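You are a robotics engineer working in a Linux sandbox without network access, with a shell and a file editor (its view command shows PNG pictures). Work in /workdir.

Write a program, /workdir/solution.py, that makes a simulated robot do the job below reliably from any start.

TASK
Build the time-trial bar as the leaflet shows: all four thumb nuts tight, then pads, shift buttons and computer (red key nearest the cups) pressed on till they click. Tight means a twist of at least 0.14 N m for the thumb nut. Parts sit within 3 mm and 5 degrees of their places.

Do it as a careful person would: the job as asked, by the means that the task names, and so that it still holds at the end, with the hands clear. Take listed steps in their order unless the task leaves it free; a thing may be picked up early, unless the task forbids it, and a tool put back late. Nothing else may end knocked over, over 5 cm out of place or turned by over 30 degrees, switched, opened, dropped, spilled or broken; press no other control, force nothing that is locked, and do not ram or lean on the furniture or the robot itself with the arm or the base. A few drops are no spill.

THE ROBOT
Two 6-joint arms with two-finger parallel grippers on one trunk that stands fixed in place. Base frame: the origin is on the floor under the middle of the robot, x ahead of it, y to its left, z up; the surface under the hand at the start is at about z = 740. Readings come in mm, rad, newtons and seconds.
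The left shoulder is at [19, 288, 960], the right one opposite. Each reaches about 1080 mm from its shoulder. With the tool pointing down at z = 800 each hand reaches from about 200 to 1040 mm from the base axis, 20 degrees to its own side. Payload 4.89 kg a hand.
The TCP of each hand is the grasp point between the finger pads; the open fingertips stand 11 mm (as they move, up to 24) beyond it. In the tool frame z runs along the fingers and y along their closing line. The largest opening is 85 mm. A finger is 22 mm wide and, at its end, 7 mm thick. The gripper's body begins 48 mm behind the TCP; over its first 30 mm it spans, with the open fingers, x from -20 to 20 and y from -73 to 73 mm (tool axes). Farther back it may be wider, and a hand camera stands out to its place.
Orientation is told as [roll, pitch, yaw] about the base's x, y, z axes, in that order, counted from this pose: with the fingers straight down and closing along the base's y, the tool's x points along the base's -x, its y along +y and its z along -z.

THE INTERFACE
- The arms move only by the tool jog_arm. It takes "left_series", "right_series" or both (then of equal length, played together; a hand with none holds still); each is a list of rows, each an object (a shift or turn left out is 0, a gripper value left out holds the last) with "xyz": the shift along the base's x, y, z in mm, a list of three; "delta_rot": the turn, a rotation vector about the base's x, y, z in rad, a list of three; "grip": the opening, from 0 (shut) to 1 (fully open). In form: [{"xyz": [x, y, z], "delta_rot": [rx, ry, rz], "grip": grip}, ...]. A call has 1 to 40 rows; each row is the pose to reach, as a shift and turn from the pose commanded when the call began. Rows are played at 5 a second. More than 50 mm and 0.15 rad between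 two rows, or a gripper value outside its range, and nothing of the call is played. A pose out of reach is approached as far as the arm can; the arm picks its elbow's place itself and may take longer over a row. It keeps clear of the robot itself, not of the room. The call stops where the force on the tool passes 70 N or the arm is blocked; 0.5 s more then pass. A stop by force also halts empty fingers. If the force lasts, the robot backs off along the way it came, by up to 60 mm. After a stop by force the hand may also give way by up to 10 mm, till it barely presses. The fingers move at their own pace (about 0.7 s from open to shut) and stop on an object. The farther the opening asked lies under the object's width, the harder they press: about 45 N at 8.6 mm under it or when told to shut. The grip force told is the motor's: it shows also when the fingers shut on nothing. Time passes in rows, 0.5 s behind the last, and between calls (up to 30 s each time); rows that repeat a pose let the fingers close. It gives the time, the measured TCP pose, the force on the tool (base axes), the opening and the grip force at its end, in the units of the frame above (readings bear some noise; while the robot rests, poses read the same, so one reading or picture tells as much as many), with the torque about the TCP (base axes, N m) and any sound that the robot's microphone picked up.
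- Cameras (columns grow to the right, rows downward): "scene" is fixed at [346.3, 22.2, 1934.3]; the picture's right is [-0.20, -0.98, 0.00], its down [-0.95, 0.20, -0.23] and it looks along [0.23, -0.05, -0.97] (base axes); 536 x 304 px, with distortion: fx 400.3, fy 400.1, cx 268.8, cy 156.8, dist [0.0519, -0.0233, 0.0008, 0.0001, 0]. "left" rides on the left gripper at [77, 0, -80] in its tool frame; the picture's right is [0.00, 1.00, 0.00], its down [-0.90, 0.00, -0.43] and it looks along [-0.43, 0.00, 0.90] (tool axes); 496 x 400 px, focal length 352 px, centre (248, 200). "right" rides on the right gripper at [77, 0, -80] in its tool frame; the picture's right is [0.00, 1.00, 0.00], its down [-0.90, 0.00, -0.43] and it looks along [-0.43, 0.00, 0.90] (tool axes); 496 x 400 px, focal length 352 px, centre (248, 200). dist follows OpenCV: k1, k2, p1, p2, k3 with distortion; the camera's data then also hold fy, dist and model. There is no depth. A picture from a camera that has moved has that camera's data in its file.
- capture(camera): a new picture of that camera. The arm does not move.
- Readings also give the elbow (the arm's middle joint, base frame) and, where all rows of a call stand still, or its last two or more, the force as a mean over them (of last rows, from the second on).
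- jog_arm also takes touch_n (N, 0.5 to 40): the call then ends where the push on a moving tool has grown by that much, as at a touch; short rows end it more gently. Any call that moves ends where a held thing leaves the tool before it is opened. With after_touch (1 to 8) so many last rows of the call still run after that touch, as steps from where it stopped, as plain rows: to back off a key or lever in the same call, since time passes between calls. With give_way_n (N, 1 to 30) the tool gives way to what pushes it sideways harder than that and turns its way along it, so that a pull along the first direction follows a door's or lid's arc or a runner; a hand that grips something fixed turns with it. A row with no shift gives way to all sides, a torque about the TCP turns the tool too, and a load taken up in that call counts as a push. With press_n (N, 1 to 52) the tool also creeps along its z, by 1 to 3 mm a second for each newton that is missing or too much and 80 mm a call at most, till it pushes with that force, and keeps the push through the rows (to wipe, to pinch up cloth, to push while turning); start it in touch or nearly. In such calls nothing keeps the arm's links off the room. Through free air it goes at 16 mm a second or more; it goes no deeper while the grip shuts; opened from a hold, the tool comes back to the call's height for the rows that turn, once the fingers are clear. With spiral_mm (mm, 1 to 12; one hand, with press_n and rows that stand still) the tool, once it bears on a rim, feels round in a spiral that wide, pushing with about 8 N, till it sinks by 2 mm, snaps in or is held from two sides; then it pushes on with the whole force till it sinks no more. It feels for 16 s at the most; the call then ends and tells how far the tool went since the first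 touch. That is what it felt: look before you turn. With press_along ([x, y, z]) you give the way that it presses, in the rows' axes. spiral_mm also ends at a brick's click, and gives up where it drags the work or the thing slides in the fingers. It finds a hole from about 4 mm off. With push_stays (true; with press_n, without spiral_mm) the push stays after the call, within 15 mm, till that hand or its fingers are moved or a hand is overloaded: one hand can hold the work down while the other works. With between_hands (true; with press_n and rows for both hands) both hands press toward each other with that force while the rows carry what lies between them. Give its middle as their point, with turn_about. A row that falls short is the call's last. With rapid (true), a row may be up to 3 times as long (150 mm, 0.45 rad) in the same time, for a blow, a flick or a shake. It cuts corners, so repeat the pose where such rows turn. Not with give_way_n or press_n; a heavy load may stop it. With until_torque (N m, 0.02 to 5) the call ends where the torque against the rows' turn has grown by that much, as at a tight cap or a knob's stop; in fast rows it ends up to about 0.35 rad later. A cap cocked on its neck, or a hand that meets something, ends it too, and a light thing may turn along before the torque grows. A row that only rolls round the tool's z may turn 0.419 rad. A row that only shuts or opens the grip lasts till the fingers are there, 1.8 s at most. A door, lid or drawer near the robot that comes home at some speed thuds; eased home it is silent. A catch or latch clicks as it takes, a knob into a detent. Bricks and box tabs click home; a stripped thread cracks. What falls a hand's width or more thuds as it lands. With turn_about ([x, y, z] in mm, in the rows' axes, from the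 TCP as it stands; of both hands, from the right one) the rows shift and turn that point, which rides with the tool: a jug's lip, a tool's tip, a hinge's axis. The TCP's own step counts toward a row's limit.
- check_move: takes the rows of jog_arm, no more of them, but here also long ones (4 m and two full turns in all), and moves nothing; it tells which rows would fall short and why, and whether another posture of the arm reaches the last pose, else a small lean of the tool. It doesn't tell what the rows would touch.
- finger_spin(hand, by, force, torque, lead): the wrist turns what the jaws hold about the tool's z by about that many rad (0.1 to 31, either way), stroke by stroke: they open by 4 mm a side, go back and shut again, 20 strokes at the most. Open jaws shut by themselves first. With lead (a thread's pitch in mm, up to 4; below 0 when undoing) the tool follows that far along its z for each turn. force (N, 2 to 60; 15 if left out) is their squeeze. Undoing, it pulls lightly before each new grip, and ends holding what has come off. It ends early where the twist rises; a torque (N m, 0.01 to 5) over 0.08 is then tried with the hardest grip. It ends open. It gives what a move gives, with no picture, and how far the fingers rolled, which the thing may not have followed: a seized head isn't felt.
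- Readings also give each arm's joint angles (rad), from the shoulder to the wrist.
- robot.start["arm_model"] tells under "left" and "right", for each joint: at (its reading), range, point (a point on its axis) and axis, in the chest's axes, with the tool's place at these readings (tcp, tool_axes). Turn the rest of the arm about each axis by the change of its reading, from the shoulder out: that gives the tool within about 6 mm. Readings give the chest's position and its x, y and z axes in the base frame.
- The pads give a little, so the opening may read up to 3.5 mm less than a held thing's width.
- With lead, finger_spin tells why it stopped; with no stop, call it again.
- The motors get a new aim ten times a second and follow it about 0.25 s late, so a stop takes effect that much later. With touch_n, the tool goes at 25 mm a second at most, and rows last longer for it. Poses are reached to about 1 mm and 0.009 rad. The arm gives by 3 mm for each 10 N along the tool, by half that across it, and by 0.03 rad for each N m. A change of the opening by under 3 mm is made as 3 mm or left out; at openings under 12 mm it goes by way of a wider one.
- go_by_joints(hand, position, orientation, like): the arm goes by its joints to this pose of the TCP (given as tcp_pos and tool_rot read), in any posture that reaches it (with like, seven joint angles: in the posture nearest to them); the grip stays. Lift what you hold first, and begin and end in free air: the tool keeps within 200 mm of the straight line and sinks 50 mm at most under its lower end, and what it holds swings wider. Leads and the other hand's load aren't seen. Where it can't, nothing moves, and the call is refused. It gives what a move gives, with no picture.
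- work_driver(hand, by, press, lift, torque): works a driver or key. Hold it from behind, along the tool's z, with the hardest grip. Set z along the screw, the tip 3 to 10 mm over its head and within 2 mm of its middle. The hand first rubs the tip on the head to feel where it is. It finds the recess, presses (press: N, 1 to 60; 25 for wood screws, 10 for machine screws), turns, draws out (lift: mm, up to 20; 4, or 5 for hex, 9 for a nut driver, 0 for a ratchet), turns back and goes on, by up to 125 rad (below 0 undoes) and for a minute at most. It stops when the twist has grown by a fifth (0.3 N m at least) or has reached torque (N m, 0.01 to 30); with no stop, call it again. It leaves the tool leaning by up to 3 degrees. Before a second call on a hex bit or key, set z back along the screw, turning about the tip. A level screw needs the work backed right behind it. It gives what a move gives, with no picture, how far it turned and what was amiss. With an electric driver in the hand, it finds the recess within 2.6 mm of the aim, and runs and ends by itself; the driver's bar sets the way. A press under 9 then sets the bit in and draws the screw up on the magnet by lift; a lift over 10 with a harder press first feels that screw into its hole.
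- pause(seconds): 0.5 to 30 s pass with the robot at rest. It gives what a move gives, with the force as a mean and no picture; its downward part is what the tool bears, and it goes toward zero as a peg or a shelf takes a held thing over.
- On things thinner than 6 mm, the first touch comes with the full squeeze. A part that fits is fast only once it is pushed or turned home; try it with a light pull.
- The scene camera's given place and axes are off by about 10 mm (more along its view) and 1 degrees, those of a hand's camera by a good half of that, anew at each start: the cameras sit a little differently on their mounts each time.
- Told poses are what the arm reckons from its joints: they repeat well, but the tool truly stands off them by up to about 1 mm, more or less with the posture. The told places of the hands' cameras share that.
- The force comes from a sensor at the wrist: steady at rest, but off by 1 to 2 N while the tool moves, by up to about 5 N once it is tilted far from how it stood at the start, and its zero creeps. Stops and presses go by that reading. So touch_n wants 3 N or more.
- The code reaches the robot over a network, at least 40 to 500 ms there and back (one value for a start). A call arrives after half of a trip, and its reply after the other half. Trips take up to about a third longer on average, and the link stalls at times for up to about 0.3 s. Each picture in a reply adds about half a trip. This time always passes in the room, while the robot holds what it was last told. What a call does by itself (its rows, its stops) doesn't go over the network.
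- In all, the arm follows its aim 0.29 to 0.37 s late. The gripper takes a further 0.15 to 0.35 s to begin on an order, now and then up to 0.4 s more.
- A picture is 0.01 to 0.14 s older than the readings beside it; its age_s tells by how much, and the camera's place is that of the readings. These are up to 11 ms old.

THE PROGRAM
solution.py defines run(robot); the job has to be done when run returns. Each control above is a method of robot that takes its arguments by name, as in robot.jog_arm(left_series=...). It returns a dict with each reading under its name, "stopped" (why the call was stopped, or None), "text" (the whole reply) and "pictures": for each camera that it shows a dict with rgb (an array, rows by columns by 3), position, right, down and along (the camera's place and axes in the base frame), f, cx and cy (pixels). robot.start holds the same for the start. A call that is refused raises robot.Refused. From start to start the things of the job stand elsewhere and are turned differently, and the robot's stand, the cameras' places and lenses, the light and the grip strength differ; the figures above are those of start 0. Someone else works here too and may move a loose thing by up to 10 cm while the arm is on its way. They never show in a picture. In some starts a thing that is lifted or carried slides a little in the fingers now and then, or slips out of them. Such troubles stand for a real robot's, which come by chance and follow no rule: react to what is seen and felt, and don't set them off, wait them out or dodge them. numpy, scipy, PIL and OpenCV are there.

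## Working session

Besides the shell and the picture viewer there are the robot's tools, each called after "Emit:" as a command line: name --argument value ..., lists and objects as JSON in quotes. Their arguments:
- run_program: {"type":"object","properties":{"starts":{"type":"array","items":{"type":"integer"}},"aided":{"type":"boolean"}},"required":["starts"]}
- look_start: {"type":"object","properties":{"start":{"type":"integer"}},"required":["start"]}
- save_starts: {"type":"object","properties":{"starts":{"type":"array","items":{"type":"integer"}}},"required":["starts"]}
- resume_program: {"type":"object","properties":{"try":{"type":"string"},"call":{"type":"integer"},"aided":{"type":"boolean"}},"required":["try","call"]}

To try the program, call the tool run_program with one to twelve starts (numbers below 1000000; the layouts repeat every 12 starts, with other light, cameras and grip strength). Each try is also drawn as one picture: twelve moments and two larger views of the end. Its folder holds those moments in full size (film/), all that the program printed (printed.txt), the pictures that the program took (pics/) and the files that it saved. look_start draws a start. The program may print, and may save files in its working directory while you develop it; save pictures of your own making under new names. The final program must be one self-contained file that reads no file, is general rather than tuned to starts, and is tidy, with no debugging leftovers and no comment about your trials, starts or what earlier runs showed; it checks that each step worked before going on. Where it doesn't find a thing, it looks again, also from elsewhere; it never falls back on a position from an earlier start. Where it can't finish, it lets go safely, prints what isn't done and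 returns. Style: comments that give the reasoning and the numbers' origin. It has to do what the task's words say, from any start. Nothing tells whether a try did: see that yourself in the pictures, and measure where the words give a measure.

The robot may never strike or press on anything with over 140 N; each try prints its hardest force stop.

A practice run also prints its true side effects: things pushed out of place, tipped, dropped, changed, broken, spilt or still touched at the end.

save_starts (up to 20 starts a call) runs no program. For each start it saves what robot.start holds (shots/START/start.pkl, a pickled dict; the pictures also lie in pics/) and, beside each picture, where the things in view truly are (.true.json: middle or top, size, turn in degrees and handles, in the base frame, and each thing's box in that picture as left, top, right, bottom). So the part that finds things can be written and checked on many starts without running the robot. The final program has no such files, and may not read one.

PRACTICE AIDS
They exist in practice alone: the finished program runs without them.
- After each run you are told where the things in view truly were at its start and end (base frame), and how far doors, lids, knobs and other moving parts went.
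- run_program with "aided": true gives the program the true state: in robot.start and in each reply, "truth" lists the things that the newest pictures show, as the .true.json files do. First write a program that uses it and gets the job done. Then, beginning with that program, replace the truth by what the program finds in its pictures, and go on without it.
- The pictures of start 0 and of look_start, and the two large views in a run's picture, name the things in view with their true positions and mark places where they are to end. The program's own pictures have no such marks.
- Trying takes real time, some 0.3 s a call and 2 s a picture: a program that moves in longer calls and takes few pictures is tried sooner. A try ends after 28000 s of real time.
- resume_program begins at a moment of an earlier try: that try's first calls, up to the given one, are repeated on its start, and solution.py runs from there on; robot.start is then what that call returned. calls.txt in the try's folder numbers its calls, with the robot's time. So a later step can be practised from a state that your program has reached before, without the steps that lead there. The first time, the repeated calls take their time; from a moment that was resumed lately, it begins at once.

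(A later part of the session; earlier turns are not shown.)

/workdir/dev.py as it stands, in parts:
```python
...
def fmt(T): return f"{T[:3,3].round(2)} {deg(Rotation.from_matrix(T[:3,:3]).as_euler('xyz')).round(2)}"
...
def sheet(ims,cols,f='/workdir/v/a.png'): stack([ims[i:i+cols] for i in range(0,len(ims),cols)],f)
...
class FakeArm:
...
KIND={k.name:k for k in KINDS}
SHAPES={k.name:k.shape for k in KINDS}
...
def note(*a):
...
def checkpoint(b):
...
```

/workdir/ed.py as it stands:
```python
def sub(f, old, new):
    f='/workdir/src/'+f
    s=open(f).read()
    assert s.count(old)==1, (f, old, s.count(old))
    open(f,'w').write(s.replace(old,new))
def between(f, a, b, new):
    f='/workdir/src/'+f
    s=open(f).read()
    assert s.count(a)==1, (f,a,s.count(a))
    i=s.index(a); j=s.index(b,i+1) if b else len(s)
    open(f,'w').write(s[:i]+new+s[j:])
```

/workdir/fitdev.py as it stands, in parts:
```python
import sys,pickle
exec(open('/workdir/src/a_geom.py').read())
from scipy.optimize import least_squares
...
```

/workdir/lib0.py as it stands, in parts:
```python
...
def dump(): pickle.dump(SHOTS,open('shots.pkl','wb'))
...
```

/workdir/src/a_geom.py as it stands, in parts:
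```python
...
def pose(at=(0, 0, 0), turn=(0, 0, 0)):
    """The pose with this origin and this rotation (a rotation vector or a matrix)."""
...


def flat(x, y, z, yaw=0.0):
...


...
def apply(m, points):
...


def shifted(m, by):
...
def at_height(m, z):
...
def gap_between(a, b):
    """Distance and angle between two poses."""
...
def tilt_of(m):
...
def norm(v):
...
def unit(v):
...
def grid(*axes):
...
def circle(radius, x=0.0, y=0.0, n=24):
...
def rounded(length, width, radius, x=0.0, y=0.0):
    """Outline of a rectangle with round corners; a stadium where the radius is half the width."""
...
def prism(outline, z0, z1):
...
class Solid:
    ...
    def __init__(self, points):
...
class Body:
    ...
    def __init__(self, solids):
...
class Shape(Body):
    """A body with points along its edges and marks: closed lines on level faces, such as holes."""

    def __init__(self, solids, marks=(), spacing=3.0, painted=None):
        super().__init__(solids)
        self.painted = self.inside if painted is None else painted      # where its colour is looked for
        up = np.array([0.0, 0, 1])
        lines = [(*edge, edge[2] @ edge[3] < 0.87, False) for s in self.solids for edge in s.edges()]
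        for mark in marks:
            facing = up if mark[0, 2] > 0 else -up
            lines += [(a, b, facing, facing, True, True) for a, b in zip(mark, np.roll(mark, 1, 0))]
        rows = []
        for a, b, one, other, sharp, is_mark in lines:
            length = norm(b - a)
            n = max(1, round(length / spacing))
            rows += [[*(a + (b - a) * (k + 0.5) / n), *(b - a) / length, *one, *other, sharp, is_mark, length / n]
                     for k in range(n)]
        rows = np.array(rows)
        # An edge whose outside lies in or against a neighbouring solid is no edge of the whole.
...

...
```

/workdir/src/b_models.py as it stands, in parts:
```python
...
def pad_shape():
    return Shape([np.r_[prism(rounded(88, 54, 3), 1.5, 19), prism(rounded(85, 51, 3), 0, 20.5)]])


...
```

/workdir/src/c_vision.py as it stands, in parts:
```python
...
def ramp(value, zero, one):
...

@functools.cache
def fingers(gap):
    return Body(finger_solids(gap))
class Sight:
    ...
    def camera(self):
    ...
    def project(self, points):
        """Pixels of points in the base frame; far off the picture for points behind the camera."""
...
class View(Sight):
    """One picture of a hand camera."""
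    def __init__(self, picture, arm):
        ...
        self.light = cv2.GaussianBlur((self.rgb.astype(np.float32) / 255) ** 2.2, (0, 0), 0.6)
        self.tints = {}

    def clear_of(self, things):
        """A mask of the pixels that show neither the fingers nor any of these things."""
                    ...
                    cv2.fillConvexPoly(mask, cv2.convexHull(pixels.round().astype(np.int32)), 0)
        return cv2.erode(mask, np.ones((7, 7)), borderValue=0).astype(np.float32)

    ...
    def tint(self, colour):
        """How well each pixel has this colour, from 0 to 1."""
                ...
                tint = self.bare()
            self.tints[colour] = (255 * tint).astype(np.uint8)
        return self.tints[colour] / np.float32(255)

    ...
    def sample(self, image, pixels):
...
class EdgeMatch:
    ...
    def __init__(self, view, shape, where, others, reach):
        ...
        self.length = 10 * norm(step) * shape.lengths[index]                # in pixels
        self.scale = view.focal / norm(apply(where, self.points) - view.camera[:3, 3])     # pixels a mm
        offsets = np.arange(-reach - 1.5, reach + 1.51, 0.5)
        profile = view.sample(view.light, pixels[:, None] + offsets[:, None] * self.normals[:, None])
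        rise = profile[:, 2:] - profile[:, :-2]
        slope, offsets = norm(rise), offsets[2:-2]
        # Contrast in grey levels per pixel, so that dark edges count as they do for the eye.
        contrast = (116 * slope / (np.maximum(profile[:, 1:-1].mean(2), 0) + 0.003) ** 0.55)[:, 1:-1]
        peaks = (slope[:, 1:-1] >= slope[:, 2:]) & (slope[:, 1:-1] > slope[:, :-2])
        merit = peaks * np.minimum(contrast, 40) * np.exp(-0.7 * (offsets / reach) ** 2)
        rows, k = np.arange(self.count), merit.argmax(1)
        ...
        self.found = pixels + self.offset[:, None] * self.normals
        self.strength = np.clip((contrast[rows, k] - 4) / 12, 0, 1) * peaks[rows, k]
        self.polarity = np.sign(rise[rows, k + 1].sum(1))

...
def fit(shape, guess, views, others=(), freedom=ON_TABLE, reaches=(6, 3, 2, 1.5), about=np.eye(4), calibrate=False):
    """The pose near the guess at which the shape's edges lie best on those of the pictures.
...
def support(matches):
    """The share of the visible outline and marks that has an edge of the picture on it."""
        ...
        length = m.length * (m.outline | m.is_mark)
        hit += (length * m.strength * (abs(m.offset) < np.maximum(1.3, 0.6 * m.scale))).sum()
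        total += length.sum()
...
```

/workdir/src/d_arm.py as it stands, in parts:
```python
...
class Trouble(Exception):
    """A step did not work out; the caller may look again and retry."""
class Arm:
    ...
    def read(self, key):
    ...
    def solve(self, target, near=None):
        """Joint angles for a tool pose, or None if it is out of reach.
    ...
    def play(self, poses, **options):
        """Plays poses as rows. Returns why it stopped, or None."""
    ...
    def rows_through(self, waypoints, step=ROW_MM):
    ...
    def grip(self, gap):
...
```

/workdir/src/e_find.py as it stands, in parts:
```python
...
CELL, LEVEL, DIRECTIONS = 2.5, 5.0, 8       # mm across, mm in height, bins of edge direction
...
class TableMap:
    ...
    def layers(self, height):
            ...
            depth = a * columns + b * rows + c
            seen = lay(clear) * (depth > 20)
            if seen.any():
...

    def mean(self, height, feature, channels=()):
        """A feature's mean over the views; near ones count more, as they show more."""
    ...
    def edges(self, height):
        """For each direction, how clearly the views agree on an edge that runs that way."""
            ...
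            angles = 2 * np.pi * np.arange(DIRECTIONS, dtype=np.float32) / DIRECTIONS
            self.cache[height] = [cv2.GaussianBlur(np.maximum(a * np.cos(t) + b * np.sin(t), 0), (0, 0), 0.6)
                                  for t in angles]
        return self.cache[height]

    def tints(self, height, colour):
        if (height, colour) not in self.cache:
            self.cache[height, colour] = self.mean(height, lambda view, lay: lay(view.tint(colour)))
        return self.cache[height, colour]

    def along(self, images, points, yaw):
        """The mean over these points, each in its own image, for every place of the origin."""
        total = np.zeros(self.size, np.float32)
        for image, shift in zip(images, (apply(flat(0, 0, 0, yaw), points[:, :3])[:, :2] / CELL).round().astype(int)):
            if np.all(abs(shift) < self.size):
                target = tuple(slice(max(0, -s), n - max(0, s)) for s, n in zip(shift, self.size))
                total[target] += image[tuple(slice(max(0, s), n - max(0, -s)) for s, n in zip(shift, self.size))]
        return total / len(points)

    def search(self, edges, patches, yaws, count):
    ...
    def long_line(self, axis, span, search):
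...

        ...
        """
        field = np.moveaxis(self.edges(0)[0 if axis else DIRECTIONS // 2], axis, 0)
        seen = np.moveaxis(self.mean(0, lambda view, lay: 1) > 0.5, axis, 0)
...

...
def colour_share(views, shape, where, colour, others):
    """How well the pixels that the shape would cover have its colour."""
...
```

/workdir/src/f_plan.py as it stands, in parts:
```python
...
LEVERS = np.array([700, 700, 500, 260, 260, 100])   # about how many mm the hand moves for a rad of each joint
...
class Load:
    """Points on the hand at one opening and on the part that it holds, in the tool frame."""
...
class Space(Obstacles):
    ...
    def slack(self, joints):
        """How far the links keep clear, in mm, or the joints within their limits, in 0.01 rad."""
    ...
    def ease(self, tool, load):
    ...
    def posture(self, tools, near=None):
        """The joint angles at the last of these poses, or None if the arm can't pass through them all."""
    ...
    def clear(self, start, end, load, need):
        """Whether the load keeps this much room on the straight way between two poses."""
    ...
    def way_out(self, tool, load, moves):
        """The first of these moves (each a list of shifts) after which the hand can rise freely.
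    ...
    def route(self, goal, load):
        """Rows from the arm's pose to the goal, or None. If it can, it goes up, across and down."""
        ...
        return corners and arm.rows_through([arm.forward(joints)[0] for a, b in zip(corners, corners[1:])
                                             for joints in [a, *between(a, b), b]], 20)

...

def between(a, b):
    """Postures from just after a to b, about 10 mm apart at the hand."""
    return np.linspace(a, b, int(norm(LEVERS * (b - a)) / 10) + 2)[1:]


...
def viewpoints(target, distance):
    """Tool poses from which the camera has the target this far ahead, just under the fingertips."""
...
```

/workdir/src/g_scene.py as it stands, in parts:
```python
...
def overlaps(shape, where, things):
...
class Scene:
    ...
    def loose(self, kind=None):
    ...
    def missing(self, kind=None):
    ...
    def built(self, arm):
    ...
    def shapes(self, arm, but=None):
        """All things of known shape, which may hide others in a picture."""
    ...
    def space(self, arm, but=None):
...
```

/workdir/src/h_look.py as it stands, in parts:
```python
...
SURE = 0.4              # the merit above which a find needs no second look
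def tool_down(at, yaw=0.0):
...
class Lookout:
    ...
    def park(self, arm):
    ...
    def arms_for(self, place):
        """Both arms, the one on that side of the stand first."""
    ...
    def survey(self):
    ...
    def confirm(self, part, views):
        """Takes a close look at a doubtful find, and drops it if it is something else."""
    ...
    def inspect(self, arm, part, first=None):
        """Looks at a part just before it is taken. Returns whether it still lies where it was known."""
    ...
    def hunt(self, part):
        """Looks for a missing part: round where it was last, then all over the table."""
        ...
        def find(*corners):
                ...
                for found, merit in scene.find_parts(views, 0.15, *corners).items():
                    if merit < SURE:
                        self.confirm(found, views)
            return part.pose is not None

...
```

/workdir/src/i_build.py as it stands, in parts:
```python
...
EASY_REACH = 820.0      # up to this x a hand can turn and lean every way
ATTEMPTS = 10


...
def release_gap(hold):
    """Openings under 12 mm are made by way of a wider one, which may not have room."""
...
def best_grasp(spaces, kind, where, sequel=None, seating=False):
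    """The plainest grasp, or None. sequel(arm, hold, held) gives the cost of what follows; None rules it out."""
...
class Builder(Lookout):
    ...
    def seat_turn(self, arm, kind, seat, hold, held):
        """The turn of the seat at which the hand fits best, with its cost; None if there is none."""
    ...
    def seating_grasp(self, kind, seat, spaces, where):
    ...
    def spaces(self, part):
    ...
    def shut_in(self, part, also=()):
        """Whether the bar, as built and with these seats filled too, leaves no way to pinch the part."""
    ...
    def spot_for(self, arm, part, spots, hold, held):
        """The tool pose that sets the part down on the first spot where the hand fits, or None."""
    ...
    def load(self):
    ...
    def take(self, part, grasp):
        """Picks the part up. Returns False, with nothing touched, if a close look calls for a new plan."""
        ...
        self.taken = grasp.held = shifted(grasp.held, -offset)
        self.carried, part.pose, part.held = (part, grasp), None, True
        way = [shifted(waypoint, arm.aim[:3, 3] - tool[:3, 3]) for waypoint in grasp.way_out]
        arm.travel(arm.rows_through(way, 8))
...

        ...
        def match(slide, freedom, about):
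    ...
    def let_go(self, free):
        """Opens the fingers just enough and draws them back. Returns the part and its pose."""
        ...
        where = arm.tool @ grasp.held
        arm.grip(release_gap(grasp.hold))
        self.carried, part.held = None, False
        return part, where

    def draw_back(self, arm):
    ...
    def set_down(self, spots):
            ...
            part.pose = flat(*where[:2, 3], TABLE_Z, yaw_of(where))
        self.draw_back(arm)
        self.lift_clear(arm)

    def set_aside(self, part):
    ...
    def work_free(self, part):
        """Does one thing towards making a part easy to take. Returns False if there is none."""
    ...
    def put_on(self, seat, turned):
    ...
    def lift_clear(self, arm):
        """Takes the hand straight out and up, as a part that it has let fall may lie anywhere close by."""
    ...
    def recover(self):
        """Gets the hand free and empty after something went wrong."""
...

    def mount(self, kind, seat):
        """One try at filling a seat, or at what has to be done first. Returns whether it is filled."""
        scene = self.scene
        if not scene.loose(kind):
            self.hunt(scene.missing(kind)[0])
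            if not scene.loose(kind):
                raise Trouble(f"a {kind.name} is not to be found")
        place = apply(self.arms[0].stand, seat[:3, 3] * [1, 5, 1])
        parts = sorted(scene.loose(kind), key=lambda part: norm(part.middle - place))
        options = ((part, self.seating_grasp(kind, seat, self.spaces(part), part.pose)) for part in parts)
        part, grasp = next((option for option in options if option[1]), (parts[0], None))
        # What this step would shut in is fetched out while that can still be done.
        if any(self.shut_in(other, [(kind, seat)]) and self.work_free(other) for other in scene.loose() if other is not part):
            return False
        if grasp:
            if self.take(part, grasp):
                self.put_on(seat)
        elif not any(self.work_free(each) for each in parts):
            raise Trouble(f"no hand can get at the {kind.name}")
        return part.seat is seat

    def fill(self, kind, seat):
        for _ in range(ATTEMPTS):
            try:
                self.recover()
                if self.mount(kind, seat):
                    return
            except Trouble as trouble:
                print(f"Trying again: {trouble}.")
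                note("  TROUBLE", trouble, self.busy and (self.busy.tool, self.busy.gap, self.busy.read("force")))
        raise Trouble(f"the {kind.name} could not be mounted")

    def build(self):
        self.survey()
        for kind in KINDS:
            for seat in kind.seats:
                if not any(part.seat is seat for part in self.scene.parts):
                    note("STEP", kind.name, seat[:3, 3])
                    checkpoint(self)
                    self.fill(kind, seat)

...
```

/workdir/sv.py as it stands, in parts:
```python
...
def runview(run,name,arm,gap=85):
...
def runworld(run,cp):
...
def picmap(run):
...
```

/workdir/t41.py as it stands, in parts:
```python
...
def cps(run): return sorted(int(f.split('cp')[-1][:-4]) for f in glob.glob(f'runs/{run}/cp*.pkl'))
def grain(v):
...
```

```bash
cd /workdir && python - <<'EOF'
from ed import *
f='i_build.py'
sub(f, '''        self.draw_back(arm)
        self.lift_clear(arm)
''', '''        self.draw_back(arm)
''')
sub(f, '''        self.carried, part.pose, part.held = (part, grasp), None, True
''', '''        self.carried, part.held = (part, grasp), True
        part.fell, part.pose = tilt_of(part.pose) > 0.1, None
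''')
sub(f, "        arm.grip(release_gap(grasp.hold))\n", "        arm.grip(max(arm.gap, release_gap(grasp.hold)))\n")
between(f, '    def mount(self', None, '''    def mount(self, kind, seat):
        """One try at filling a seat, or at what has to be done first. Returns whether it is filled."""
        scene = self.scene
        for part in scene.missing():
            if part.pose is None and (part.last is not None or part.kind is kind and not scene.loose(kind)):
                self.hunt(part)
        if not scene.loose(kind):
            raise Trouble(f"no {kind.name} is to be found")
        place = apply(self.arms[0].stand, seat[:3, 3] * [1, 5, 1])
        parts = sorted(scene.loose(kind), key=lambda part: norm(part.middle - place))
        options = ((part, self.seating_grasp(kind, seat, self.spaces(part), part.pose)) for part in parts)
        part, grasp = next((option for option in options if option[1]), (parts[0], None))
        # What this step would shut in is fetched out while that can still be done.
        if any(self.shut_in(other, [(kind, seat)]) and self.work_free(other) for other in scene.loose() if other is not part):
            return False
        if grasp:
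            turned = self.seat_turn(grasp.arm, kind, seat, grasp.hold, grasp.held)[1]
            if self.take(part, grasp):
                self.put_on(seat, turned)
        elif not any(self.work_free(each) for each in parts):
            # What is in the way may have been moved since it was seen.
            for part in parts:
                self.inspect(self.arms_for(part.middle)[0], part)
            raise Trouble(f"no hand can get at the {kind.name}")
        return part.seat is seat

    def fill(self, kind, seat):
        for _ in range(ATTEMPTS):
            try:
                self.recover()
                if self.mount(kind, seat):
                    return
            except Trouble as trouble:
                print(f"Trying again: {trouble}.")
                note("  TROUBLE", trouble, self.busy and (self.busy.tool, self.busy.gap, self.busy.read("force")))
        raise Trouble(f"the {kind.name} could not be mounted")

    def build(self):
        self.survey()
        for kind in KINDS:
            for seat in kind.seats:
                if not any(part.seat is seat for part in self.scene.parts):
                    note("STEP", kind.name, seat[:3, 3])
                    checkpoint(self)
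                    self.fill(kind, seat)

    def put_down_here(self):
        """The last resort for a part in the hand: straight down till it bears."""
        if self.carried:
            free = self.busy.read("force")
            self.busy.play(self.busy.rows_through([at_height(self.busy.aim, TABLE_Z)], 4), touch_n=4)
            self.let_go(free)
            self.draw_back(self.busy)

    def withdraw(self):
        if self.busy:
            self.park(self.busy)


def run(robot):
    builder = Builder(robot)
    for stage in (builder.build, builder.recover, builder.put_down_here, builder.withdraw):
        try:
            stage()
        except Trouble as trouble:
            print(f"Given up: {trouble}.")
    left = [part.kind.name for part in builder.scene.parts if part.seat is None]
    print(f"Not mounted: {', '.join(left)}." if left else "The bar is built.")
''')
sub('h_look.py', '''                    if merit < SURE:
                        self.confirm(found, views)
''', '''                    if merit > SURE or self.confirm(found, views):
                        # Till now it may have been kept clear of as something unknown.
                        scene.clutter = [each for each in scene.clutter if not overlaps(found.kind.shape, found.pose, [each])]
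''')
sub('i_build.py', "ATTEMPTS = 10\n", "ATTEMPTS = 15           # for one seat, with the fetching out of other parts that comes first\n")
EOF
cat > t42.py <<'EOF'
# offline test of routes in the cases that failed
from sv import *
import dev
def setarm(arm,T,gap):
    q=arm.solve(T);r=dict(arm.reading);j=np.array(r[arm.name+'_joint angles'],float);j[arm.turning]=q
    r[arm.name+'_joint angles']=j;r[arm.name+'_finger_gap']=gap;arm.reading=r;arm.aim=T
def P(x,e): return pose(x,Rotation.from_euler('xyz',e,degrees=True).as_matrix())
def show(sp,rows,load):
    if not rows: print('   none');return
    q=sp.arm.joints;E=[]
    for r in rows: q=sp.arm.solve(r,q);E.append((sp.ease(r,load),sp.slack(q),180-deg(tilt_of(r))))
    E=np.array(E);print('   rows',len(rows),'ease',E[::max(1,len(E)//12),0].round(0),'min slack',E[:,1].min().round(1),'lean',E[:,2].max().round(),'maxstep',np.max([gap_between(a,b) for a,b in zip([sp.arm.aim]+rows,rows)],0).round(3))
if __name__=='__main__':
    b=runworld('020_start29',92);sc=b.scene;L=b.arms[0]
    p=min(sc.loose(KIND['red riser']),key=lambda p:norm(p.pose[:2,3]-(868,447)))
    setarm(L,P((812.35,391.84,831.37),(-179.9,25.14,-135.16)),85)
    spots=b.spots(p,p.middle);g=best_grasp(b.spaces(p),p.kind,p.pose,lambda arm,hold,held:None if b.spot_for(arm,p,spots,hold,held) is None else 0)
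    t=time.time();sp=sc.space(L);rows=sp.route(g.way_in[-1],Load(g.opening));print(29,fmt(g.way_in[-1]),time.time()-t);show(sp,rows,Load(g.opening))
    b=runworld('020_start30',266);sc=b.scene;L=b.arms[0]
    p=min(sc.loose(KIND['cup']),key=lambda p:norm(p.pose[:2,3]-(776,436)))
    setarm(L,tool_down((300,280,1200)),85);sp=sc.space(L);print('high',sc.high,sc.low)
    for T in list(viewpoints(p.middle,220)):
        if sp.ease(T,Load(85))>=8 and sp.posture([T]) is not None:
            t=time.time();rows=sp.route(T,Load(85));print(30,fmt(T),round(time.time()-t,1));show(sp,rows,Load(85))
EOF
python t42.py
```

```text
  detour 2
29 [887.93 422.17 832.05] [-179.99  -24.    130.88] 0.6157374382019043
   rows 77 ease [16. 16. 16. 16. 16. 16. 16. 16. 16. 16. 16. 16. 16.] min slack 9.1 lean 25.0 maxstep [2.81 0.02]
high [1135.  515.] [ 340. -950.]
30 [720.54 380.61 832.05] [-180.   25. -135.] 0.0
   rows 18 ease [16. 16. 16. 16. 16. 16. 16. 16. 16. 16. 16. 16. 16. 16. 16. 16. 16. 16.] min slack 11.2 lean 25.0 maxstep [36.67  0.06]
30 [776.5  357.43 832.05] [-180.   25.  -90.] 0.0
   rows 20 ease [16. 16. 16. 16. 16. 16. 16. 16. 16. 16. 16. 16. 16. 16. 16. 16. 16. 16. 16. 16.] min slack 15.0 lean 25.0 maxstep [34.73  0.1 ]
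30 [832.46 380.61 832.05] [180.  25. -45.] 0.0
   rows 24 ease [16. 16. 16. 16. 16. 16. 16. 16. 16. 16. 16. 16.] min slack 12.3 lean 25.0 maxstep [30.46  0.11]
```

```bash
cd /workdir && python - <<'EOF'
from ed import *
f='f_plan.py'
sub(f, "for joints in [a, *between(a, b), b]], 20)", "for joints in [a, *between(a, b, 30), b]], 20)")
sub(f, '''def between(a, b):
    """Postures from just after a to b, about 10 mm apart at the hand."""
    return np.linspace(a, b, int(norm(LEVERS * (b - a)) / 10) + 2)[1:]''', '''def between(a, b, mm=10):
    """Postures from just after a to b, about so far apart at the hand."""
    return np.linspace(a, b, int(norm(LEVERS * (b - a)) / mm) + 2)[1:]''')
EOF
cat > t43.py <<'EOF'
from t42 import *
b=runworld('020_start30',266);sc=b.scene;L=b.arms[0]
print(sc.parked[L][0].solids[0].corners.mean(0))
p=min(sc.loose(KIND['cup']),key=lambda p:norm(p.pose[:2,3]-(776,436)))
for x,y in grid((300,420),(450,380,280)):
  T0=tool_down((x,y,1200));sp=sc.space(L)
  if sp.posture([T0]) is None: continue
  setarm(L,T0,28);print('park',x,y,sp.ease(T0,Load(85)),sp.slack(L.joints))
  for T in list(viewpoints(p.middle,220)):
    if sp.ease(T,Load(85))>=8 and sp.posture([T]) is not None:
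        t=time.time();rows=sp.route(T,Load(85));print(30,fmt(T),round(time.time()-t,1));show(sp,rows,Load(85));break
b=runworld('020_start32',193);sc=b.scene;L=b.arms[0]
p=min(sc.loose(KIND['extension']),key=lambda p:norm(p.pose[:2,3]-(519,461)))
spots=b.spots(p,p.middle);g=best_grasp(b.spaces(p),p.kind,p.pose,lambda arm,hold,held:None if b.spot_for(arm,p,spots,hold,held) is None else 0)
print(fmt(g.way_out[-1]),g.hold)
setarm(L,g.way_out[-1],23);p.pose=None;p.held=True;b.carried=p,g
T=shifted(b.spot_for(L,p,spots,g.hold,g.held),(0,0,50));sp=sc.space(L);t=time.time();rows=sp.route(T,b.load());print(32,fmt(T),round(time.time()-t,1));show(sp,rows,b.load())
EOF
python t43.py
```

```text
[ 299.83  359.56 1195.13]
park 300.0 450.0 -11.11111111111111 15.0
  detour 5
30 [720.54 380.61 832.05] [-180.   25. -135.] 1.8
   rows 111 ease [-11.  16.  16.  16.  16.  16.  16.  16.  16.  16.  16.  16.  16.] min slack 7.3 lean 57.0 maxstep [17.14  0.08]
park 300.0 380.0 16.0 12.87392766833733
  detour 5
30 [720.54 380.61 832.05] [-180.   25. -135.] 0.7
   rows 85 ease [16. 16. 16. 16. 16. 16. 16. 16. 16. 16. 16. 16. 16.] min slack 7.5 lean 63.0 maxstep [19.82  0.08]
park 300.0 280.0 16.0 15.0
30 [720.54 380.61 832.05] [-180.   25. -135.] 0.0
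   rows 18 ease [16. 16. 16. 16. 16. 16. 16. 16. 16. 16. 16. 16. 16. 16. 16. 16. 16. 16.] min slack 11.2 lean 25.0 maxstep [36.67  0.06]
park 420.0 280.0 16.0 15.0
30 [720.54 380.61 832.05] [-180.   25. -135.] 0.0
   rows 16 ease [16. 16. 16. 16. 16. 16. 16. 16. 16. 16. 16. 16. 16. 16. 16. 16.] min slack 10.9 lean 25.0 maxstep [35.75  0.07]
[688.39 416.67 859.95] [-179.88  -36.    135.36] Hold(centre=(172.0, 0, 70), axis=(np.float64(-0.49999999999999994), np.float64(-0.8660254037844387), 0), width=23, bite=10, seats=False)
  detour 3
32 [491.86 261.33 875.51] [180.   -35.99  15.  ] 0.5
   rows 41 ease [16. 16. 16. 16. 16. 16. 16. 16. 16. 16. 16. 16. 16. 16.] min slack 2.3 lean 36.0 maxstep [11.1   0.09]
```

```bash
cd /workdir && python - <<'EOF'
from ed import *
f='e_find.py'
sub(f, '''            self.cache[height] = [cv2.GaussianBlur(np.maximum(a * np.cos(t) + b * np.sin(t), 0), (0, 0), 0.6)
                                  for t in angles]
''', '''            self.cache[height] = [to_bytes(cv2.GaussianBlur(np.maximum(a * np.cos(t) + b * np.sin(t), 0), (0, 0), 0.6))
                                  for t in angles]
''')
sub(f, '''self.cache[height, colour] = self.mean(height, lambda view, lay: lay(view.tint(colour)))''',
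'''self.cache[height, colour] = to_bytes(self.mean(height, lambda view, lay: lay(view.tint(colour))))''')
sub(f, '''                total[target] += image[tuple(slice(max(0, s), n - max(0, -s)) for s, n in zip(shift, self.size))]
        return total / len(points)
''', '''                total[target] += image[tuple(slice(max(0, s), n - max(0, -s)) for s, n in zip(shift, self.size))]
        return total / np.float32(255 * len(points))
''')
sub(f, "        total = np.zeros(self.size, np.float32)\n        for image, shift", "        total = np.zeros(self.size, np.uint16)\n        for image, shift")
sub(f, "field = np.moveaxis(self.edges(0)[0 if axis else DIRECTIONS // 2], axis, 0)", "field = np.moveaxis(self.edges(0)[0 if axis else DIRECTIONS // 2], axis, 0) / 255")
sub(f, "seen = lay(clear) * (depth > 20)", "seen = lay(clear.astype(np.float32)) * (depth > 20)")
f='c_vision.py'
sub(f, "return cv2.erode(mask, np.ones((7, 7)), borderValue=0).astype(np.float32)", "return cv2.erode(mask, np.ones((7, 7)), borderValue=0)")
sub(f, "self.tints[colour] = (255 * tint).astype(np.uint8)", "self.tints[colour] = to_bytes(tint)")
sub(f, '''@functools.cache
def fingers(gap):''', '''def to_bytes(image):
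    """Values from 0 to 1 as bytes, which take a quarter of the memory."""
    return (255 * image + 0.5).astype(np.uint8)


@functools.cache
def fingers(gap):''')
EOF
python t44.py 0; ls -t *.py | head -20; grep -l maxrss *.py
```

```text
import 89 peak 92 0
views 26 167 peak 167 0
stand 221 peak 221 0
fit 221 peak 221 2
leaf 266 peak 280 4
edges 267 peak 287 5
parts 321 peak 321 15
clutter 322 peak 343 16
t44.py
t43.py
t42.py
ed.py
t41.py
t40.py
solution.py
wrapper.py
t38.py
t39.py
t37.py
t36.py
t35.py
sv.py
t29.py
t34.py
t33.py
t32.py
t31.py
dev.py
t44.py
```

```bash
cd /workdir && python - <<'EOF'
from ed import *
f='c_vision.py'
sub(f, '''        profile = view.sample(view.light, pixels[:, None] + offsets[:, None] * self.normals[:, None])
''', '''        # Three profiles side by side even out the grain.
        aside = unit(step) * np.clip(self.length / 3, 0.7, 1.5)[:, None]
        profile = sum(view.sample(view.light, (pixels + k * aside)[:, None] + offsets[:, None] * self.normals[:, None])
                      for k in (-1, 0, 1)) / 3
''')
sub(f, '''        rise = profile[:, 2:] - profile[:, :-2]
        slope, offsets = norm(rise), offsets[2:-2]
        # Contrast in grey levels per pixel, so that dark edges count as they do for the eye.
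        contrast = (116 * slope / (np.maximum(profile[:, 1:-1].mean(2), 0) + 0.003) ** 0.55)[:, 1:-1]
''', '''        rise = profile[:, 2:] - profile[:, :-2]
        slope, offsets = norm(rise), offsets[2:-2]
        contrast = grey_levels(slope, profile[:, 1:-1])[:, 1:-1] / view.grain
''')
sub(f, "np.minimum(contrast, 40)", "np.minimum(contrast, SAT)")
sub(f, "self.strength = np.clip((contrast[rows, k] - 4) / 12, 0, 1) * peaks[rows, k]", "self.strength = ramp(contrast[rows, k], LO, HI) * peaks[rows, k]")
sub(f, '''        self.tints = {}

''', '''        # Most of a picture is smooth, so its median contrast is the grain; edges are judged against that.
        self.grain = max(GR, np.median(grey_levels(norm(self.light[::4, 2:] - self.light[::4, :-2]) / 2, self.light[::4, 1:-1])))
        self.tints = {}

''')
sub(f, '''def to_bytes(image):''', '''SAT, LO, HI, GR = 20, 2.5, 7, 1.0


def grey_levels(change, light):
    """A small change of light in the picture's own levels, so that dark edges count as they do for the eye."""
    return 116 * change / (np.maximum(light.mean(-1), 0) + 0.003) ** 0.55


def to_bytes(image):''')
EOF
cat > t45.py <<'EOF'
# bench: positives (inspect pictures) and negatives for edge parameters
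from t41 import *
import dev,sys
dev.note=lambda *a:None
RUNS=['020_start31','020_start28','020_start26','020_start33','020_start34','020_start30','019_start13','019_start16']
D=[]
for run in RUNS:
    pm=picmap(run);C=cps(run);W={}
    for l in open(f'runs/{run}/log.txt'):
        m=re.match(r'\[(\d+) \d+s\]\s+(inspect|confirm) ([a-z ]+) ([\d.]+)',l)
        if not(m and int(m[1])>C[0]): continue
        c=int(m[1]);cp=max(x for x in C if x<c)
        if cp not in W: W={cp:runworld(run,cp)}
        b=W[cp];n=pm[c];arm=b.arms[n.endswith('right')];v=runview(run,n,arm)
        ps=b.scene.loose(KIND[m[3]])
        if not ps: continue
        p=min(ps,key=lambda p:norm(v.project(p.middle)-(248,235)))
        if norm(v.project(p.middle)-(248,235))>200: continue
        oth=b.scene.shapes(arm,p)
        class A: pass
        a=A();a.camera_error=arm.camera_error;a.lens={k:arm.lens[k] for k in('f','cx','cy')};a.lens['rgb']=np.zeros((400,496,0));a.gap=85
        pic=json.load(open(f'runs/{run}/pics/{n}.json'))
        D.append((run,c,m[3],float(m[4]),n,pic,arm.camera_error,a.lens,p.pose,[(('stand' if s is STAND else 'leaf' if s is LEAFLET else [k.name for k in KINDS if k.shape is s][0]),T) for s,T in oth]))
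pickle.dump(D,open('v/bench.pkl','wb'));print(len(D))
EOF
cat > t46.py <<'EOF'
from sv import *
import dev,sys,collections
D=pickle.load(open('v/bench.pkl','rb'));SH=dict(SHAPES,stand=STAND,leaf=LEAFLET)
P=[(40,4,16,None),(20,2.5,7,1.0),(20,2,6,1.0),(20,3,8,1.0),(12,2.5,7,1.0),(40,2.5,7,1.0)] if len(sys.argv)<2 else eval(sys.argv[1])
R=collections.defaultdict(list);rng=np.random.default_rng(0)
for run,c,k,bel,n,pic,err,lens,T,oth in D:
    a=FakeArm();a.camera_error=err;a.lens=lens;pic=dict(pic,rgb=cv2.imread(f'runs/{run}/pics/{n}.png')[:,:,::-1].copy())
    dev.GR=0;v=View(pic,a);g=v.grain;oth=[(SH[s],U) for s,U in oth];kind=KIND[k]
    negs=[shifted(T,(r*np.cos(t),r*np.sin(t),0))@flat(0,0,0,rng.uniform(-.6,.6)) for r,t in zip((35,50,70),rng.uniform(0,6.3,3))]
    ref=None
    for p in P:
        dev.SAT,dev.LO,dev.HI=p[:3];v.grain=1 if p[3] is None else max(g,p[3])
        w,ms=fit(kind.shape,T,[v],oth,reaches=(8,5,3,2));ref=w if ref is None else ref
        ng=[]
        for U in negs:
            w2,m2=fit(kind.shape,U,[v],oth,reaches=(8,5,3,2))
            if norm(w2[:2,3]-w[:2,3])>8: ng.append(support(m2))
        R[k,p].append((bel,support(ms),max(ng+[0]),norm(w[:3,3]-ref[:3,3]),g))
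for k in KIND:
    print(k)
    for p in P:
        r=np.array(R[k,p]);ok=(r[:,0]>.55)|(k=='pad')
        print('  ',p,'pos',np.percentile(r[ok,1],(0,10,50)).round(2),'neg',np.percentile(r[:,2],(50,90,100)).round(2),'shift',np.percentile(r[ok,3],(50,100)).round(2),ok.sum())
print(np.percentile([x[4] for v in R.values() for x in v],(0,10,50,90,100)))
EOF
python t45.py && time python t46.py
```

```text
202
red riser
   (40, 4, 16, None) pos [0.03 0.08 0.96] neg [0.11 0.21 0.32] shift [0. 0.] 23
   (20, 2.5, 7, 1.0) pos [0.05 0.11 0.97] neg [0.11 0.27 0.37] shift [0.02 7.85] 23
   (20, 2, 6, 1.0) pos [0.07 0.12 0.97] neg [0.15 0.32 0.35] shift [0.02 7.93] 23
   (20, 3, 8, 1.0) pos [0.05 0.09 0.96] neg [0.11 0.28 0.39] shift [0.02 9.02] 23
   (12, 2.5, 7, 1.0) pos [0.07 0.11 0.96] neg [0.12 0.24 0.31] shift [0.02 7.85] 23
   (40, 2.5, 7, 1.0) pos [0.05 0.11 0.96] neg [0.12 0.25 0.31] shift [0.02 7.85] 23
silver riser
   (40, 4, 16, None) pos [0.   0.1  0.94] neg [0.11 0.24 0.35] shift [0. 0.] 22
   (20, 2.5, 7, 1.0) pos [0.02 0.14 0.97] neg [0.12 0.24 0.27] shift [0.03 6.26] 22
   (20, 2, 6, 1.0) pos [0.02 0.19 0.97] neg [0.15 0.25 0.29] shift [0.03 6.56] 22
   (20, 3, 8, 1.0) pos [0.01 0.13 0.96] neg [0.11 0.26 0.33] shift [0.02 6.56] 22
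   (12, 2.5, 7, 1.0) pos [0.02 0.14 0.98] neg [0.12 0.25 0.4 ] shift [0.03 6.26] 22
   (40, 2.5, 7, 1.0) pos [0.02 0.14 0.96] neg [0.12 0.23 0.27] shift [0.01 6.26] 22
bridge
   (40, 4, 16, None) pos [0.75 0.81 0.87] neg [0.08 0.11 0.13] shift [0. 0.] 8
   (20, 2.5, 7, 1.0) pos [0.79 0.84 0.92] neg [0.12 0.14 0.14] shift [0.02 0.05] 8
   (20, 2, 6, 1.0) pos [0.81 0.84 0.92] neg [0.16 0.18 0.19] shift [0.02 0.05] 8
   (20, 3, 8, 1.0) pos [0.78 0.83 0.92] neg [0.1  0.14 0.15] shift [0.02 0.05] 8
   (12, 2.5, 7, 1.0) pos [0.81 0.84 0.92] neg [0.12 0.14 0.15] shift [0.02 0.04] 8
   (40, 2.5, 7, 1.0) pos [0.78 0.83 0.88] neg [0.12 0.14 0.15] shift [0.02 0.03] 8
extension
   (40, 4, 16, None) pos [0.04 0.17 0.89] neg [0.14 0.22 0.69] shift [0. 0.] 18
   (20, 2.5, 7, 1.0) pos [0.02 0.14 0.93] neg [0.15 0.26 0.7 ] shift [ 0.06 53.74] 18
   (20, 2, 6, 1.0) pos [0.02 0.15 0.93] neg [0.17 0.28 0.3 ] shift [ 0.07 55.11] 18
   (20, 3, 8, 1.0) pos [0.02 0.12 0.92] neg [0.13 0.24 0.76] shift [ 0.06 46.17] 18
   (12, 2.5, 7, 1.0) pos [0.02 0.13 0.93] neg [0.15 0.24 0.68] shift [ 0.08 53.74] 18
   (40, 2.5, 7, 1.0) pos [0.02 0.13 0.93] neg [0.15 0.25 0.7 ] shift [ 0.06 53.74] 18
cup
   (40, 4, 16, None) pos [0.82 0.85 0.97] neg [0.08 0.16 0.18] shift [0. 0.] 15
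   (20, 2.5, 7, 1.0) pos [0.83 0.91 0.98] neg [0.13 0.21 0.26] shift [0.01 0.24] 15
   (20, 2, 6, 1.0) pos [0.84 0.92 0.98] neg [0.14 0.24 0.28] shift [0.01 0.24] 15
   (20, 3, 8, 1.0) pos [0.82 0.9  0.98] neg [0.1  0.19 0.24] shift [0.01 0.24] 15
   (12, 2.5, 7, 1.0) pos [0.83 0.92 0.98] neg [0.12 0.2  0.26] shift [0.02 0.39] 15
   (40, 2.5, 7, 1.0) pos [0.83 0.9  0.98] neg [0.12 0.21 0.26] shift [0.01 0.05] 15
thumb nut
   (40, 4, 16, None) pos [0.   0.17 0.94] neg [0.04 0.14 0.39] shift [0. 0.] 45
   (20, 2.5, 7, 1.0) pos [0.01 0.28 0.97] neg [0.12 0.24 0.47] shift [0.06 3.3 ] 45
   (20, 2, 6, 1.0) pos [0.02 0.31 0.99] neg [0.16 0.31 0.47] shift [0.07 3.07] 45
   (20, 3, 8, 1.0) pos [0.   0.24 0.98] neg [0.08 0.2  0.47] shift [0.06 1.41] 45
   (12, 2.5, 7, 1.0) pos [0.01 0.28 0.99] neg [0.12 0.25 0.47] shift [0.07 3.38] 45
   (40, 2.5, 7, 1.0) pos [0.01 0.28 0.97] neg [0.12 0.24 0.47] shift [0.03 3.3 ] 45
pad
   (40, 4, 16, None) pos [0.   0.4  0.67] neg [0.06 0.17 0.37] shift [0. 0.] 30
   (20, 2.5, 7, 1.0) pos [0.01 0.46 0.81] neg [0.11 0.27 0.49] shift [0.15 1.64] 30
   (20, 2, 6, 1.0) pos [0.04 0.47 0.82] neg [0.16 0.3  0.46] shift [0.19 7.49] 30
   (20, 3, 8, 1.0) pos [0.   0.45 0.78] neg [0.09 0.25 0.41] shift [0.14 1.48] 30
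   (12, 2.5, 7, 1.0) pos [0.01 0.48 0.82] neg [0.11 0.27 0.49] shift [0.17 1.64] 30
   (40, 2.5, 7, 1.0) pos [0.01 0.46 0.81] neg [0.1  0.27 0.49] shift [0.15 1.64] 30
shift button
   (40, 4, 16, None) pos [0.   0.87 0.96] neg [0.05 0.1  0.16] shift [0. 0.] 23
   (20, 2.5, 7, 1.0) pos [0.   0.92 0.97] neg [0.09 0.19 0.26] shift [0.05 0.52] 23
   (20, 2, 6, 1.0) pos [0.   0.9  0.97] neg [0.16 0.26 0.36] shift [0.04 1.92] 23
   (20, 3, 8, 1.0) pos [0.   0.91 0.97] neg [0.08 0.16 0.21] shift [0.04 0.23] 23
   (12, 2.5, 7, 1.0) pos [0.   0.89 0.98] neg [0.09 0.19 0.29] shift [0.05 0.52] 23
   (40, 2.5, 7, 1.0) pos [0.   0.89 0.96] neg [0.09 0.19 0.27] shift [0.03 0.52] 23
computer
   (40, 4, 16, None) pos [0.   0.02 0.68] neg [0.08 0.19 0.3 ] shift [0. 0.] 12
   (20, 2.5, 7, 1.0) pos [0.01 0.08 0.69] neg [0.12 0.22 0.39] shift [0.11 4.81] 12
   (20, 2, 6, 1.0) pos [0.05 0.07 0.7 ] neg [0.14 0.24 0.41] shift [0.2  6.79] 12
   (20, 3, 8, 1.0) pos [0.01 0.06 0.69] neg [0.11 0.22 0.37] shift [0.04 3.79] 12
   (12, 2.5, 7, 1.0) pos [0.01 0.08 0.69] neg [0.12 0.22 0.39] shift [0.12 4.81] 12
   (40, 2.5, 7, 1.0) pos [0.01 0.08 0.69] neg [0.11 0.22 0.36] shift [0.12 4.81] 12
[0.52 0.6  0.99 1.44 1.65]
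real	1m33.721s
user	1m33.295s
sys	0m0.066s
```

```bash
cd /workdir && cat > t47.py <<'EOF'
from sv import *
import dev,sys
D=pickle.load(open('v/bench.pkl','rb'));SH=dict(SHAPES,stand=STAND,leaf=LEAFLET);ims=[]
for run,c,k,bel,n,pic,err,lens,T,oth in D:
    if k!=sys.argv[1]: continue
    a=FakeArm();a.camera_error=err;a.lens=lens;pic=dict(pic,rgb=cv2.imread(f'runs/{run}/pics/{n}.png')[:,:,::-1].copy())
    v=View(pic,a);oth=[(SH[s],U) for s,U in oth];kind=KIND[k]
    w,ms=fit(kind.shape,T,[v],oth,reaches=(8,5,3,2));s=support(ms);col=colour_share([v],kind.shape,w,kind.colour,oth)
    print(run,c,bel,'sup',round(s,2),'col',round(col,2),'grain',round(float(v.grain),2))
    if .3<s<.72:
        m=ms[0];uv=v.project(apply(w,m.points));lo=np.maximum(uv.min(0)-15,0).astype(int);hi=(uv.max(0)+15).astype(int)
        crop=v.rgb[lo[1]:hi[1],lo[0]:hi[0],::-1].astype(float);crop=np.clip(crop/np.percentile(crop,97)*240,0,255).astype(np.uint8);im=cv2.resize(crop,None,fx=2,fy=2,interpolation=cv2.INTER_CUBIC);im0=im.copy()
        for p,o,st,of in zip(uv,m.outline|m.is_mark,m.strength,m.offset):
            if o: cv2.circle(im,tuple(((p-lo+.5)*2).astype(int)),1,(0,int(255*st),int(255*(1-st))) if abs(of)<1.3 else (255,0,0),-1)
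        cv2.putText(im,f'{run[-2:]} {s:.2f}',(2,12),0,.45,(0,255,255));ims+=[im0,im]
sheet(ims[:16],4)
EOF
python t47.py pad
```

```text
020_start31 433 0.48 sup 0.69 col 1.0 grain 1.0
020_start31 435 0.44 sup 0.82 col 1.0 grain 1.0
020_start31 438 0.58 sup 0.74 col 0.99 grain 1.5
020_start31 440 0.66 sup 0.85 col 1.0 grain 1.46
020_start28 69 0.7 sup 0.85 col 0.95 grain 1.16
020_start28 385 0.59 sup 0.8 col 0.97 grain 1.06
020_start28 387 0.58 sup 0.5 col 0.99 grain 1.07
020_start28 428 0.57 sup 0.76 col 0.97 grain 1.08
020_start28 430 0.67 sup 0.87 col 1.0 grain 1.44
020_start28 441 0.56 sup 0.03 col 0.0 grain 1.23
020_start26 400 0.64 sup 0.83 col 1.0 grain 1.0
020_start26 402 0.82 sup 0.94 col 0.85 grain 1.0
020_start26 428 0.73 sup 0.73 col 1.0 grain 1.0
020_start33 179 0.75 sup 0.89 col 1.0 grain 1.0
020_start33 354 0.79 sup 0.91 col 0.99 grain 1.0
020_start33 382 0.82 sup 0.9 col 1.0 grain 1.0
020_start34 401 0.65 sup 0.77 col 0.99 grain 1.31
020_start34 403 0.63 sup 0.87 col 1.0 grain 1.36
020_start34 427 0.58 sup 0.64 col 1.0 grain 1.35
020_start34 429 0.71 sup 0.97 col 1.0 grain 1.25
019_start13 379 0.92 sup 0.95 col 0.95 grain 1.0
019_start13 405 0.47 sup 0.56 col 1.0 grain 1.47
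019_start13 407 0.61 sup 0.95 col 1.0 grain 1.39
019_start13 427 0.43 sup 0.01 col 0.31 grain 1.42
019_start13 431 0.71 sup 0.01 col 0.24 grain 1.44
019_start16 73 0.76 sup 0.89 col 0.98 grain 1.0
019_start16 333 0.57 sup 0.75 col 0.95 grain 1.0
019_start16 335 0.61 sup 0.6 col 0.99 grain 1.0
019_start16 361 0.66 sup 0.76 col 1.0 grain 1.0
019_start16 363 0.75 sup 0.92 col 0.98 grain 1.0
```

View /workdir/v/a.png

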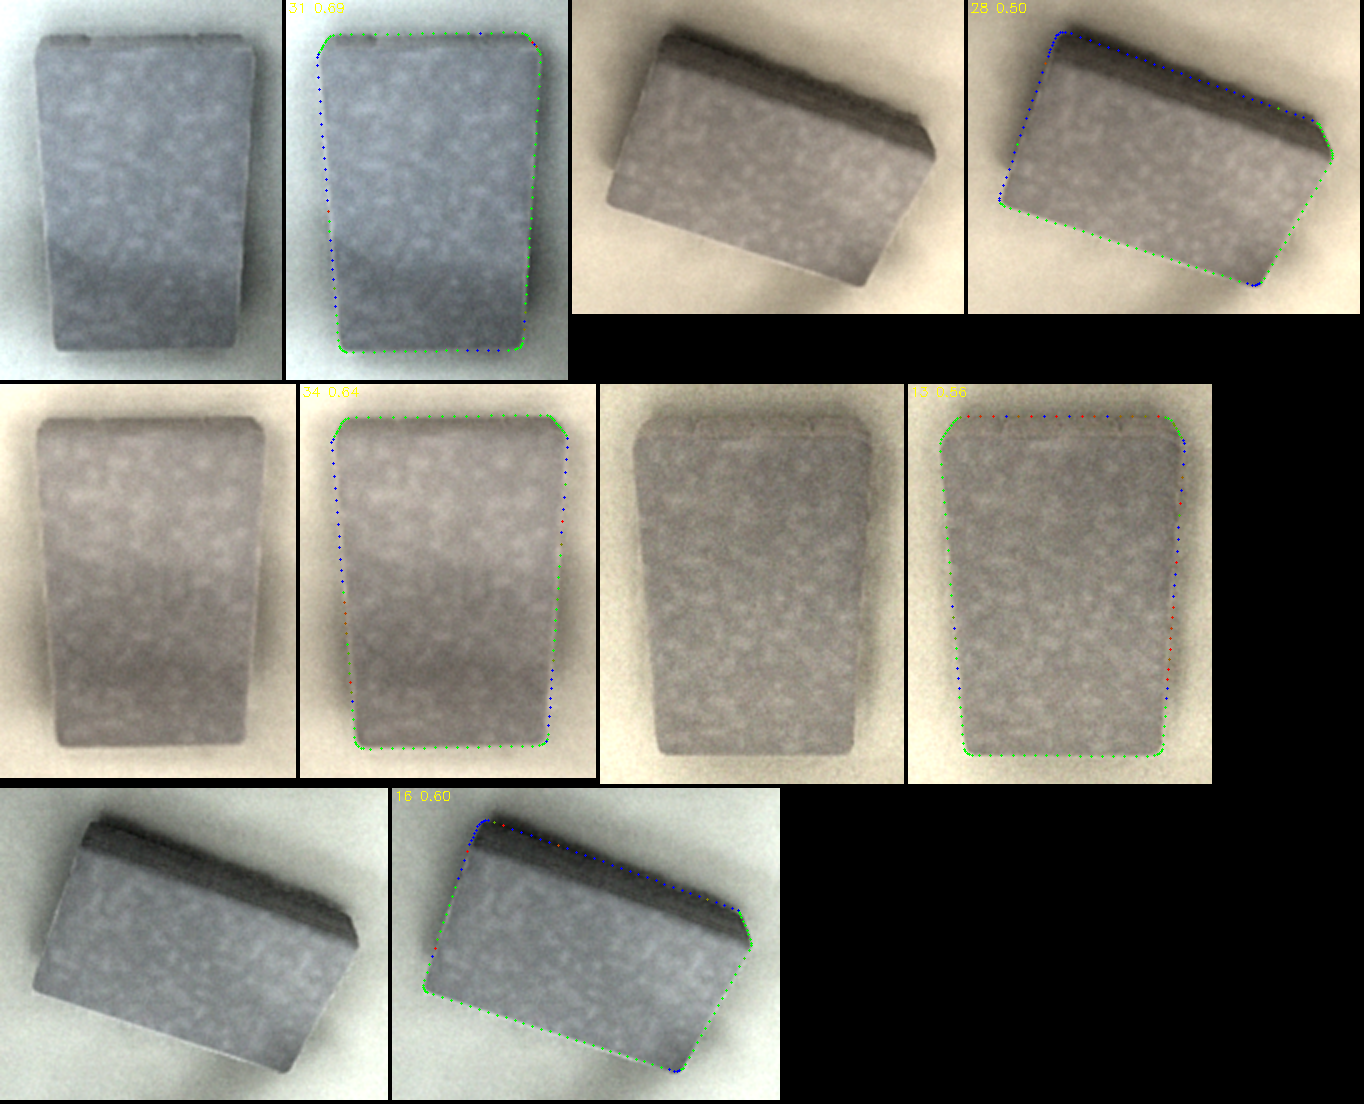

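```bash
cd /workdir && python - <<'EOF'
from ed import *
sub('a_geom.py', '''    def __init__(self, solids, marks=(), spacing=3.0, painted=None):
        super().__init__(solids)
''', '''    def __init__(self, solids, marks=(), spacing=3.0, painted=None, tolerance=0.6):
        super().__init__(solids)
        self.tolerance = tolerance                                      # mm that its true edges may lie off
''')
sub('b_models.py', '''    return Shape([np.r_[prism(rounded(88, 54, 3), 1.5, 19), prism(rounded(85, 51, 3), 0, 20.5)]])''',
'''    # Its edges are rounded and hardly stand out from its shadow.
    return Shape([np.r_[prism(rounded(88, 54, 3), 1.5, 19), prism(rounded(85, 51, 3), 0, 20.5)]], tolerance=1.2)''')
sub('c_vision.py', '''        self.scale = view.focal / norm(apply(where, self.points) - view.camera[:3, 3])     # pixels a mm
''', '''        self.tolerance = np.maximum(1.3, shape.tolerance * view.focal / norm(apply(where, self.points) - view.camera[:3, 3]))
''')
sub('c_vision.py', "(abs(m.offset) < np.maximum(1.3, 0.6 * m.scale))", "(abs(m.offset) < m.tolerance)")
EOF
python t47.py pad | awk '{printf "%s ",$5}'; echo; python t47.py computer; python t46.py "[(20,2.5,7,1.0)]" | grep -A1 pad
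```

```text
0.95 0.85 0.87 0.87 0.93 0.96 0.74 0.88 0.87 0.03 0.93 1.0 0.98 0.99 0.97 1.0 0.81 0.89 0.89 0.98 1.0 0.69 0.97 0.01 0.01 0.97 0.95 0.72 0.97 0.94 
020_start28 546 1.0 sup 1.0 col 1.0 grain 1.34
020_start26 504 1.0 sup 1.0 col 1.0 grain 1.0
020_start33 462 1.0 sup 1.0 col 1.0 grain 1.0
020_start34 507 1.0 sup 1.0 col 1.0 grain 1.22
019_start13 509 0.66 sup 0.67 col 0.0 grain 1.45
019_start13 511 1.0 sup 0.71 col 0.0 grain 1.44
019_start16 438 1.0 sup 1.0 col 1.0 grain 1.03
019_start16 445 1.0 sup 0.37 col 0.0 grain 1.03
019_start16 452 1.0 sup 0.14 col 0.0 grain 1.02
019_start16 459 1.0 sup 0.08 col 0.0 grain 1.02
019_start16 482 1.0 sup 0.08 col 0.0 grain 1.09
019_start16 492 1.0 sup 0.01 col 0.0 grain 1.0
pad
   (20, 2.5, 7, 1.0) pos [0.01 0.62 0.93] neg [0.14 0.3  0.54] shift [0. 0.] 30
```

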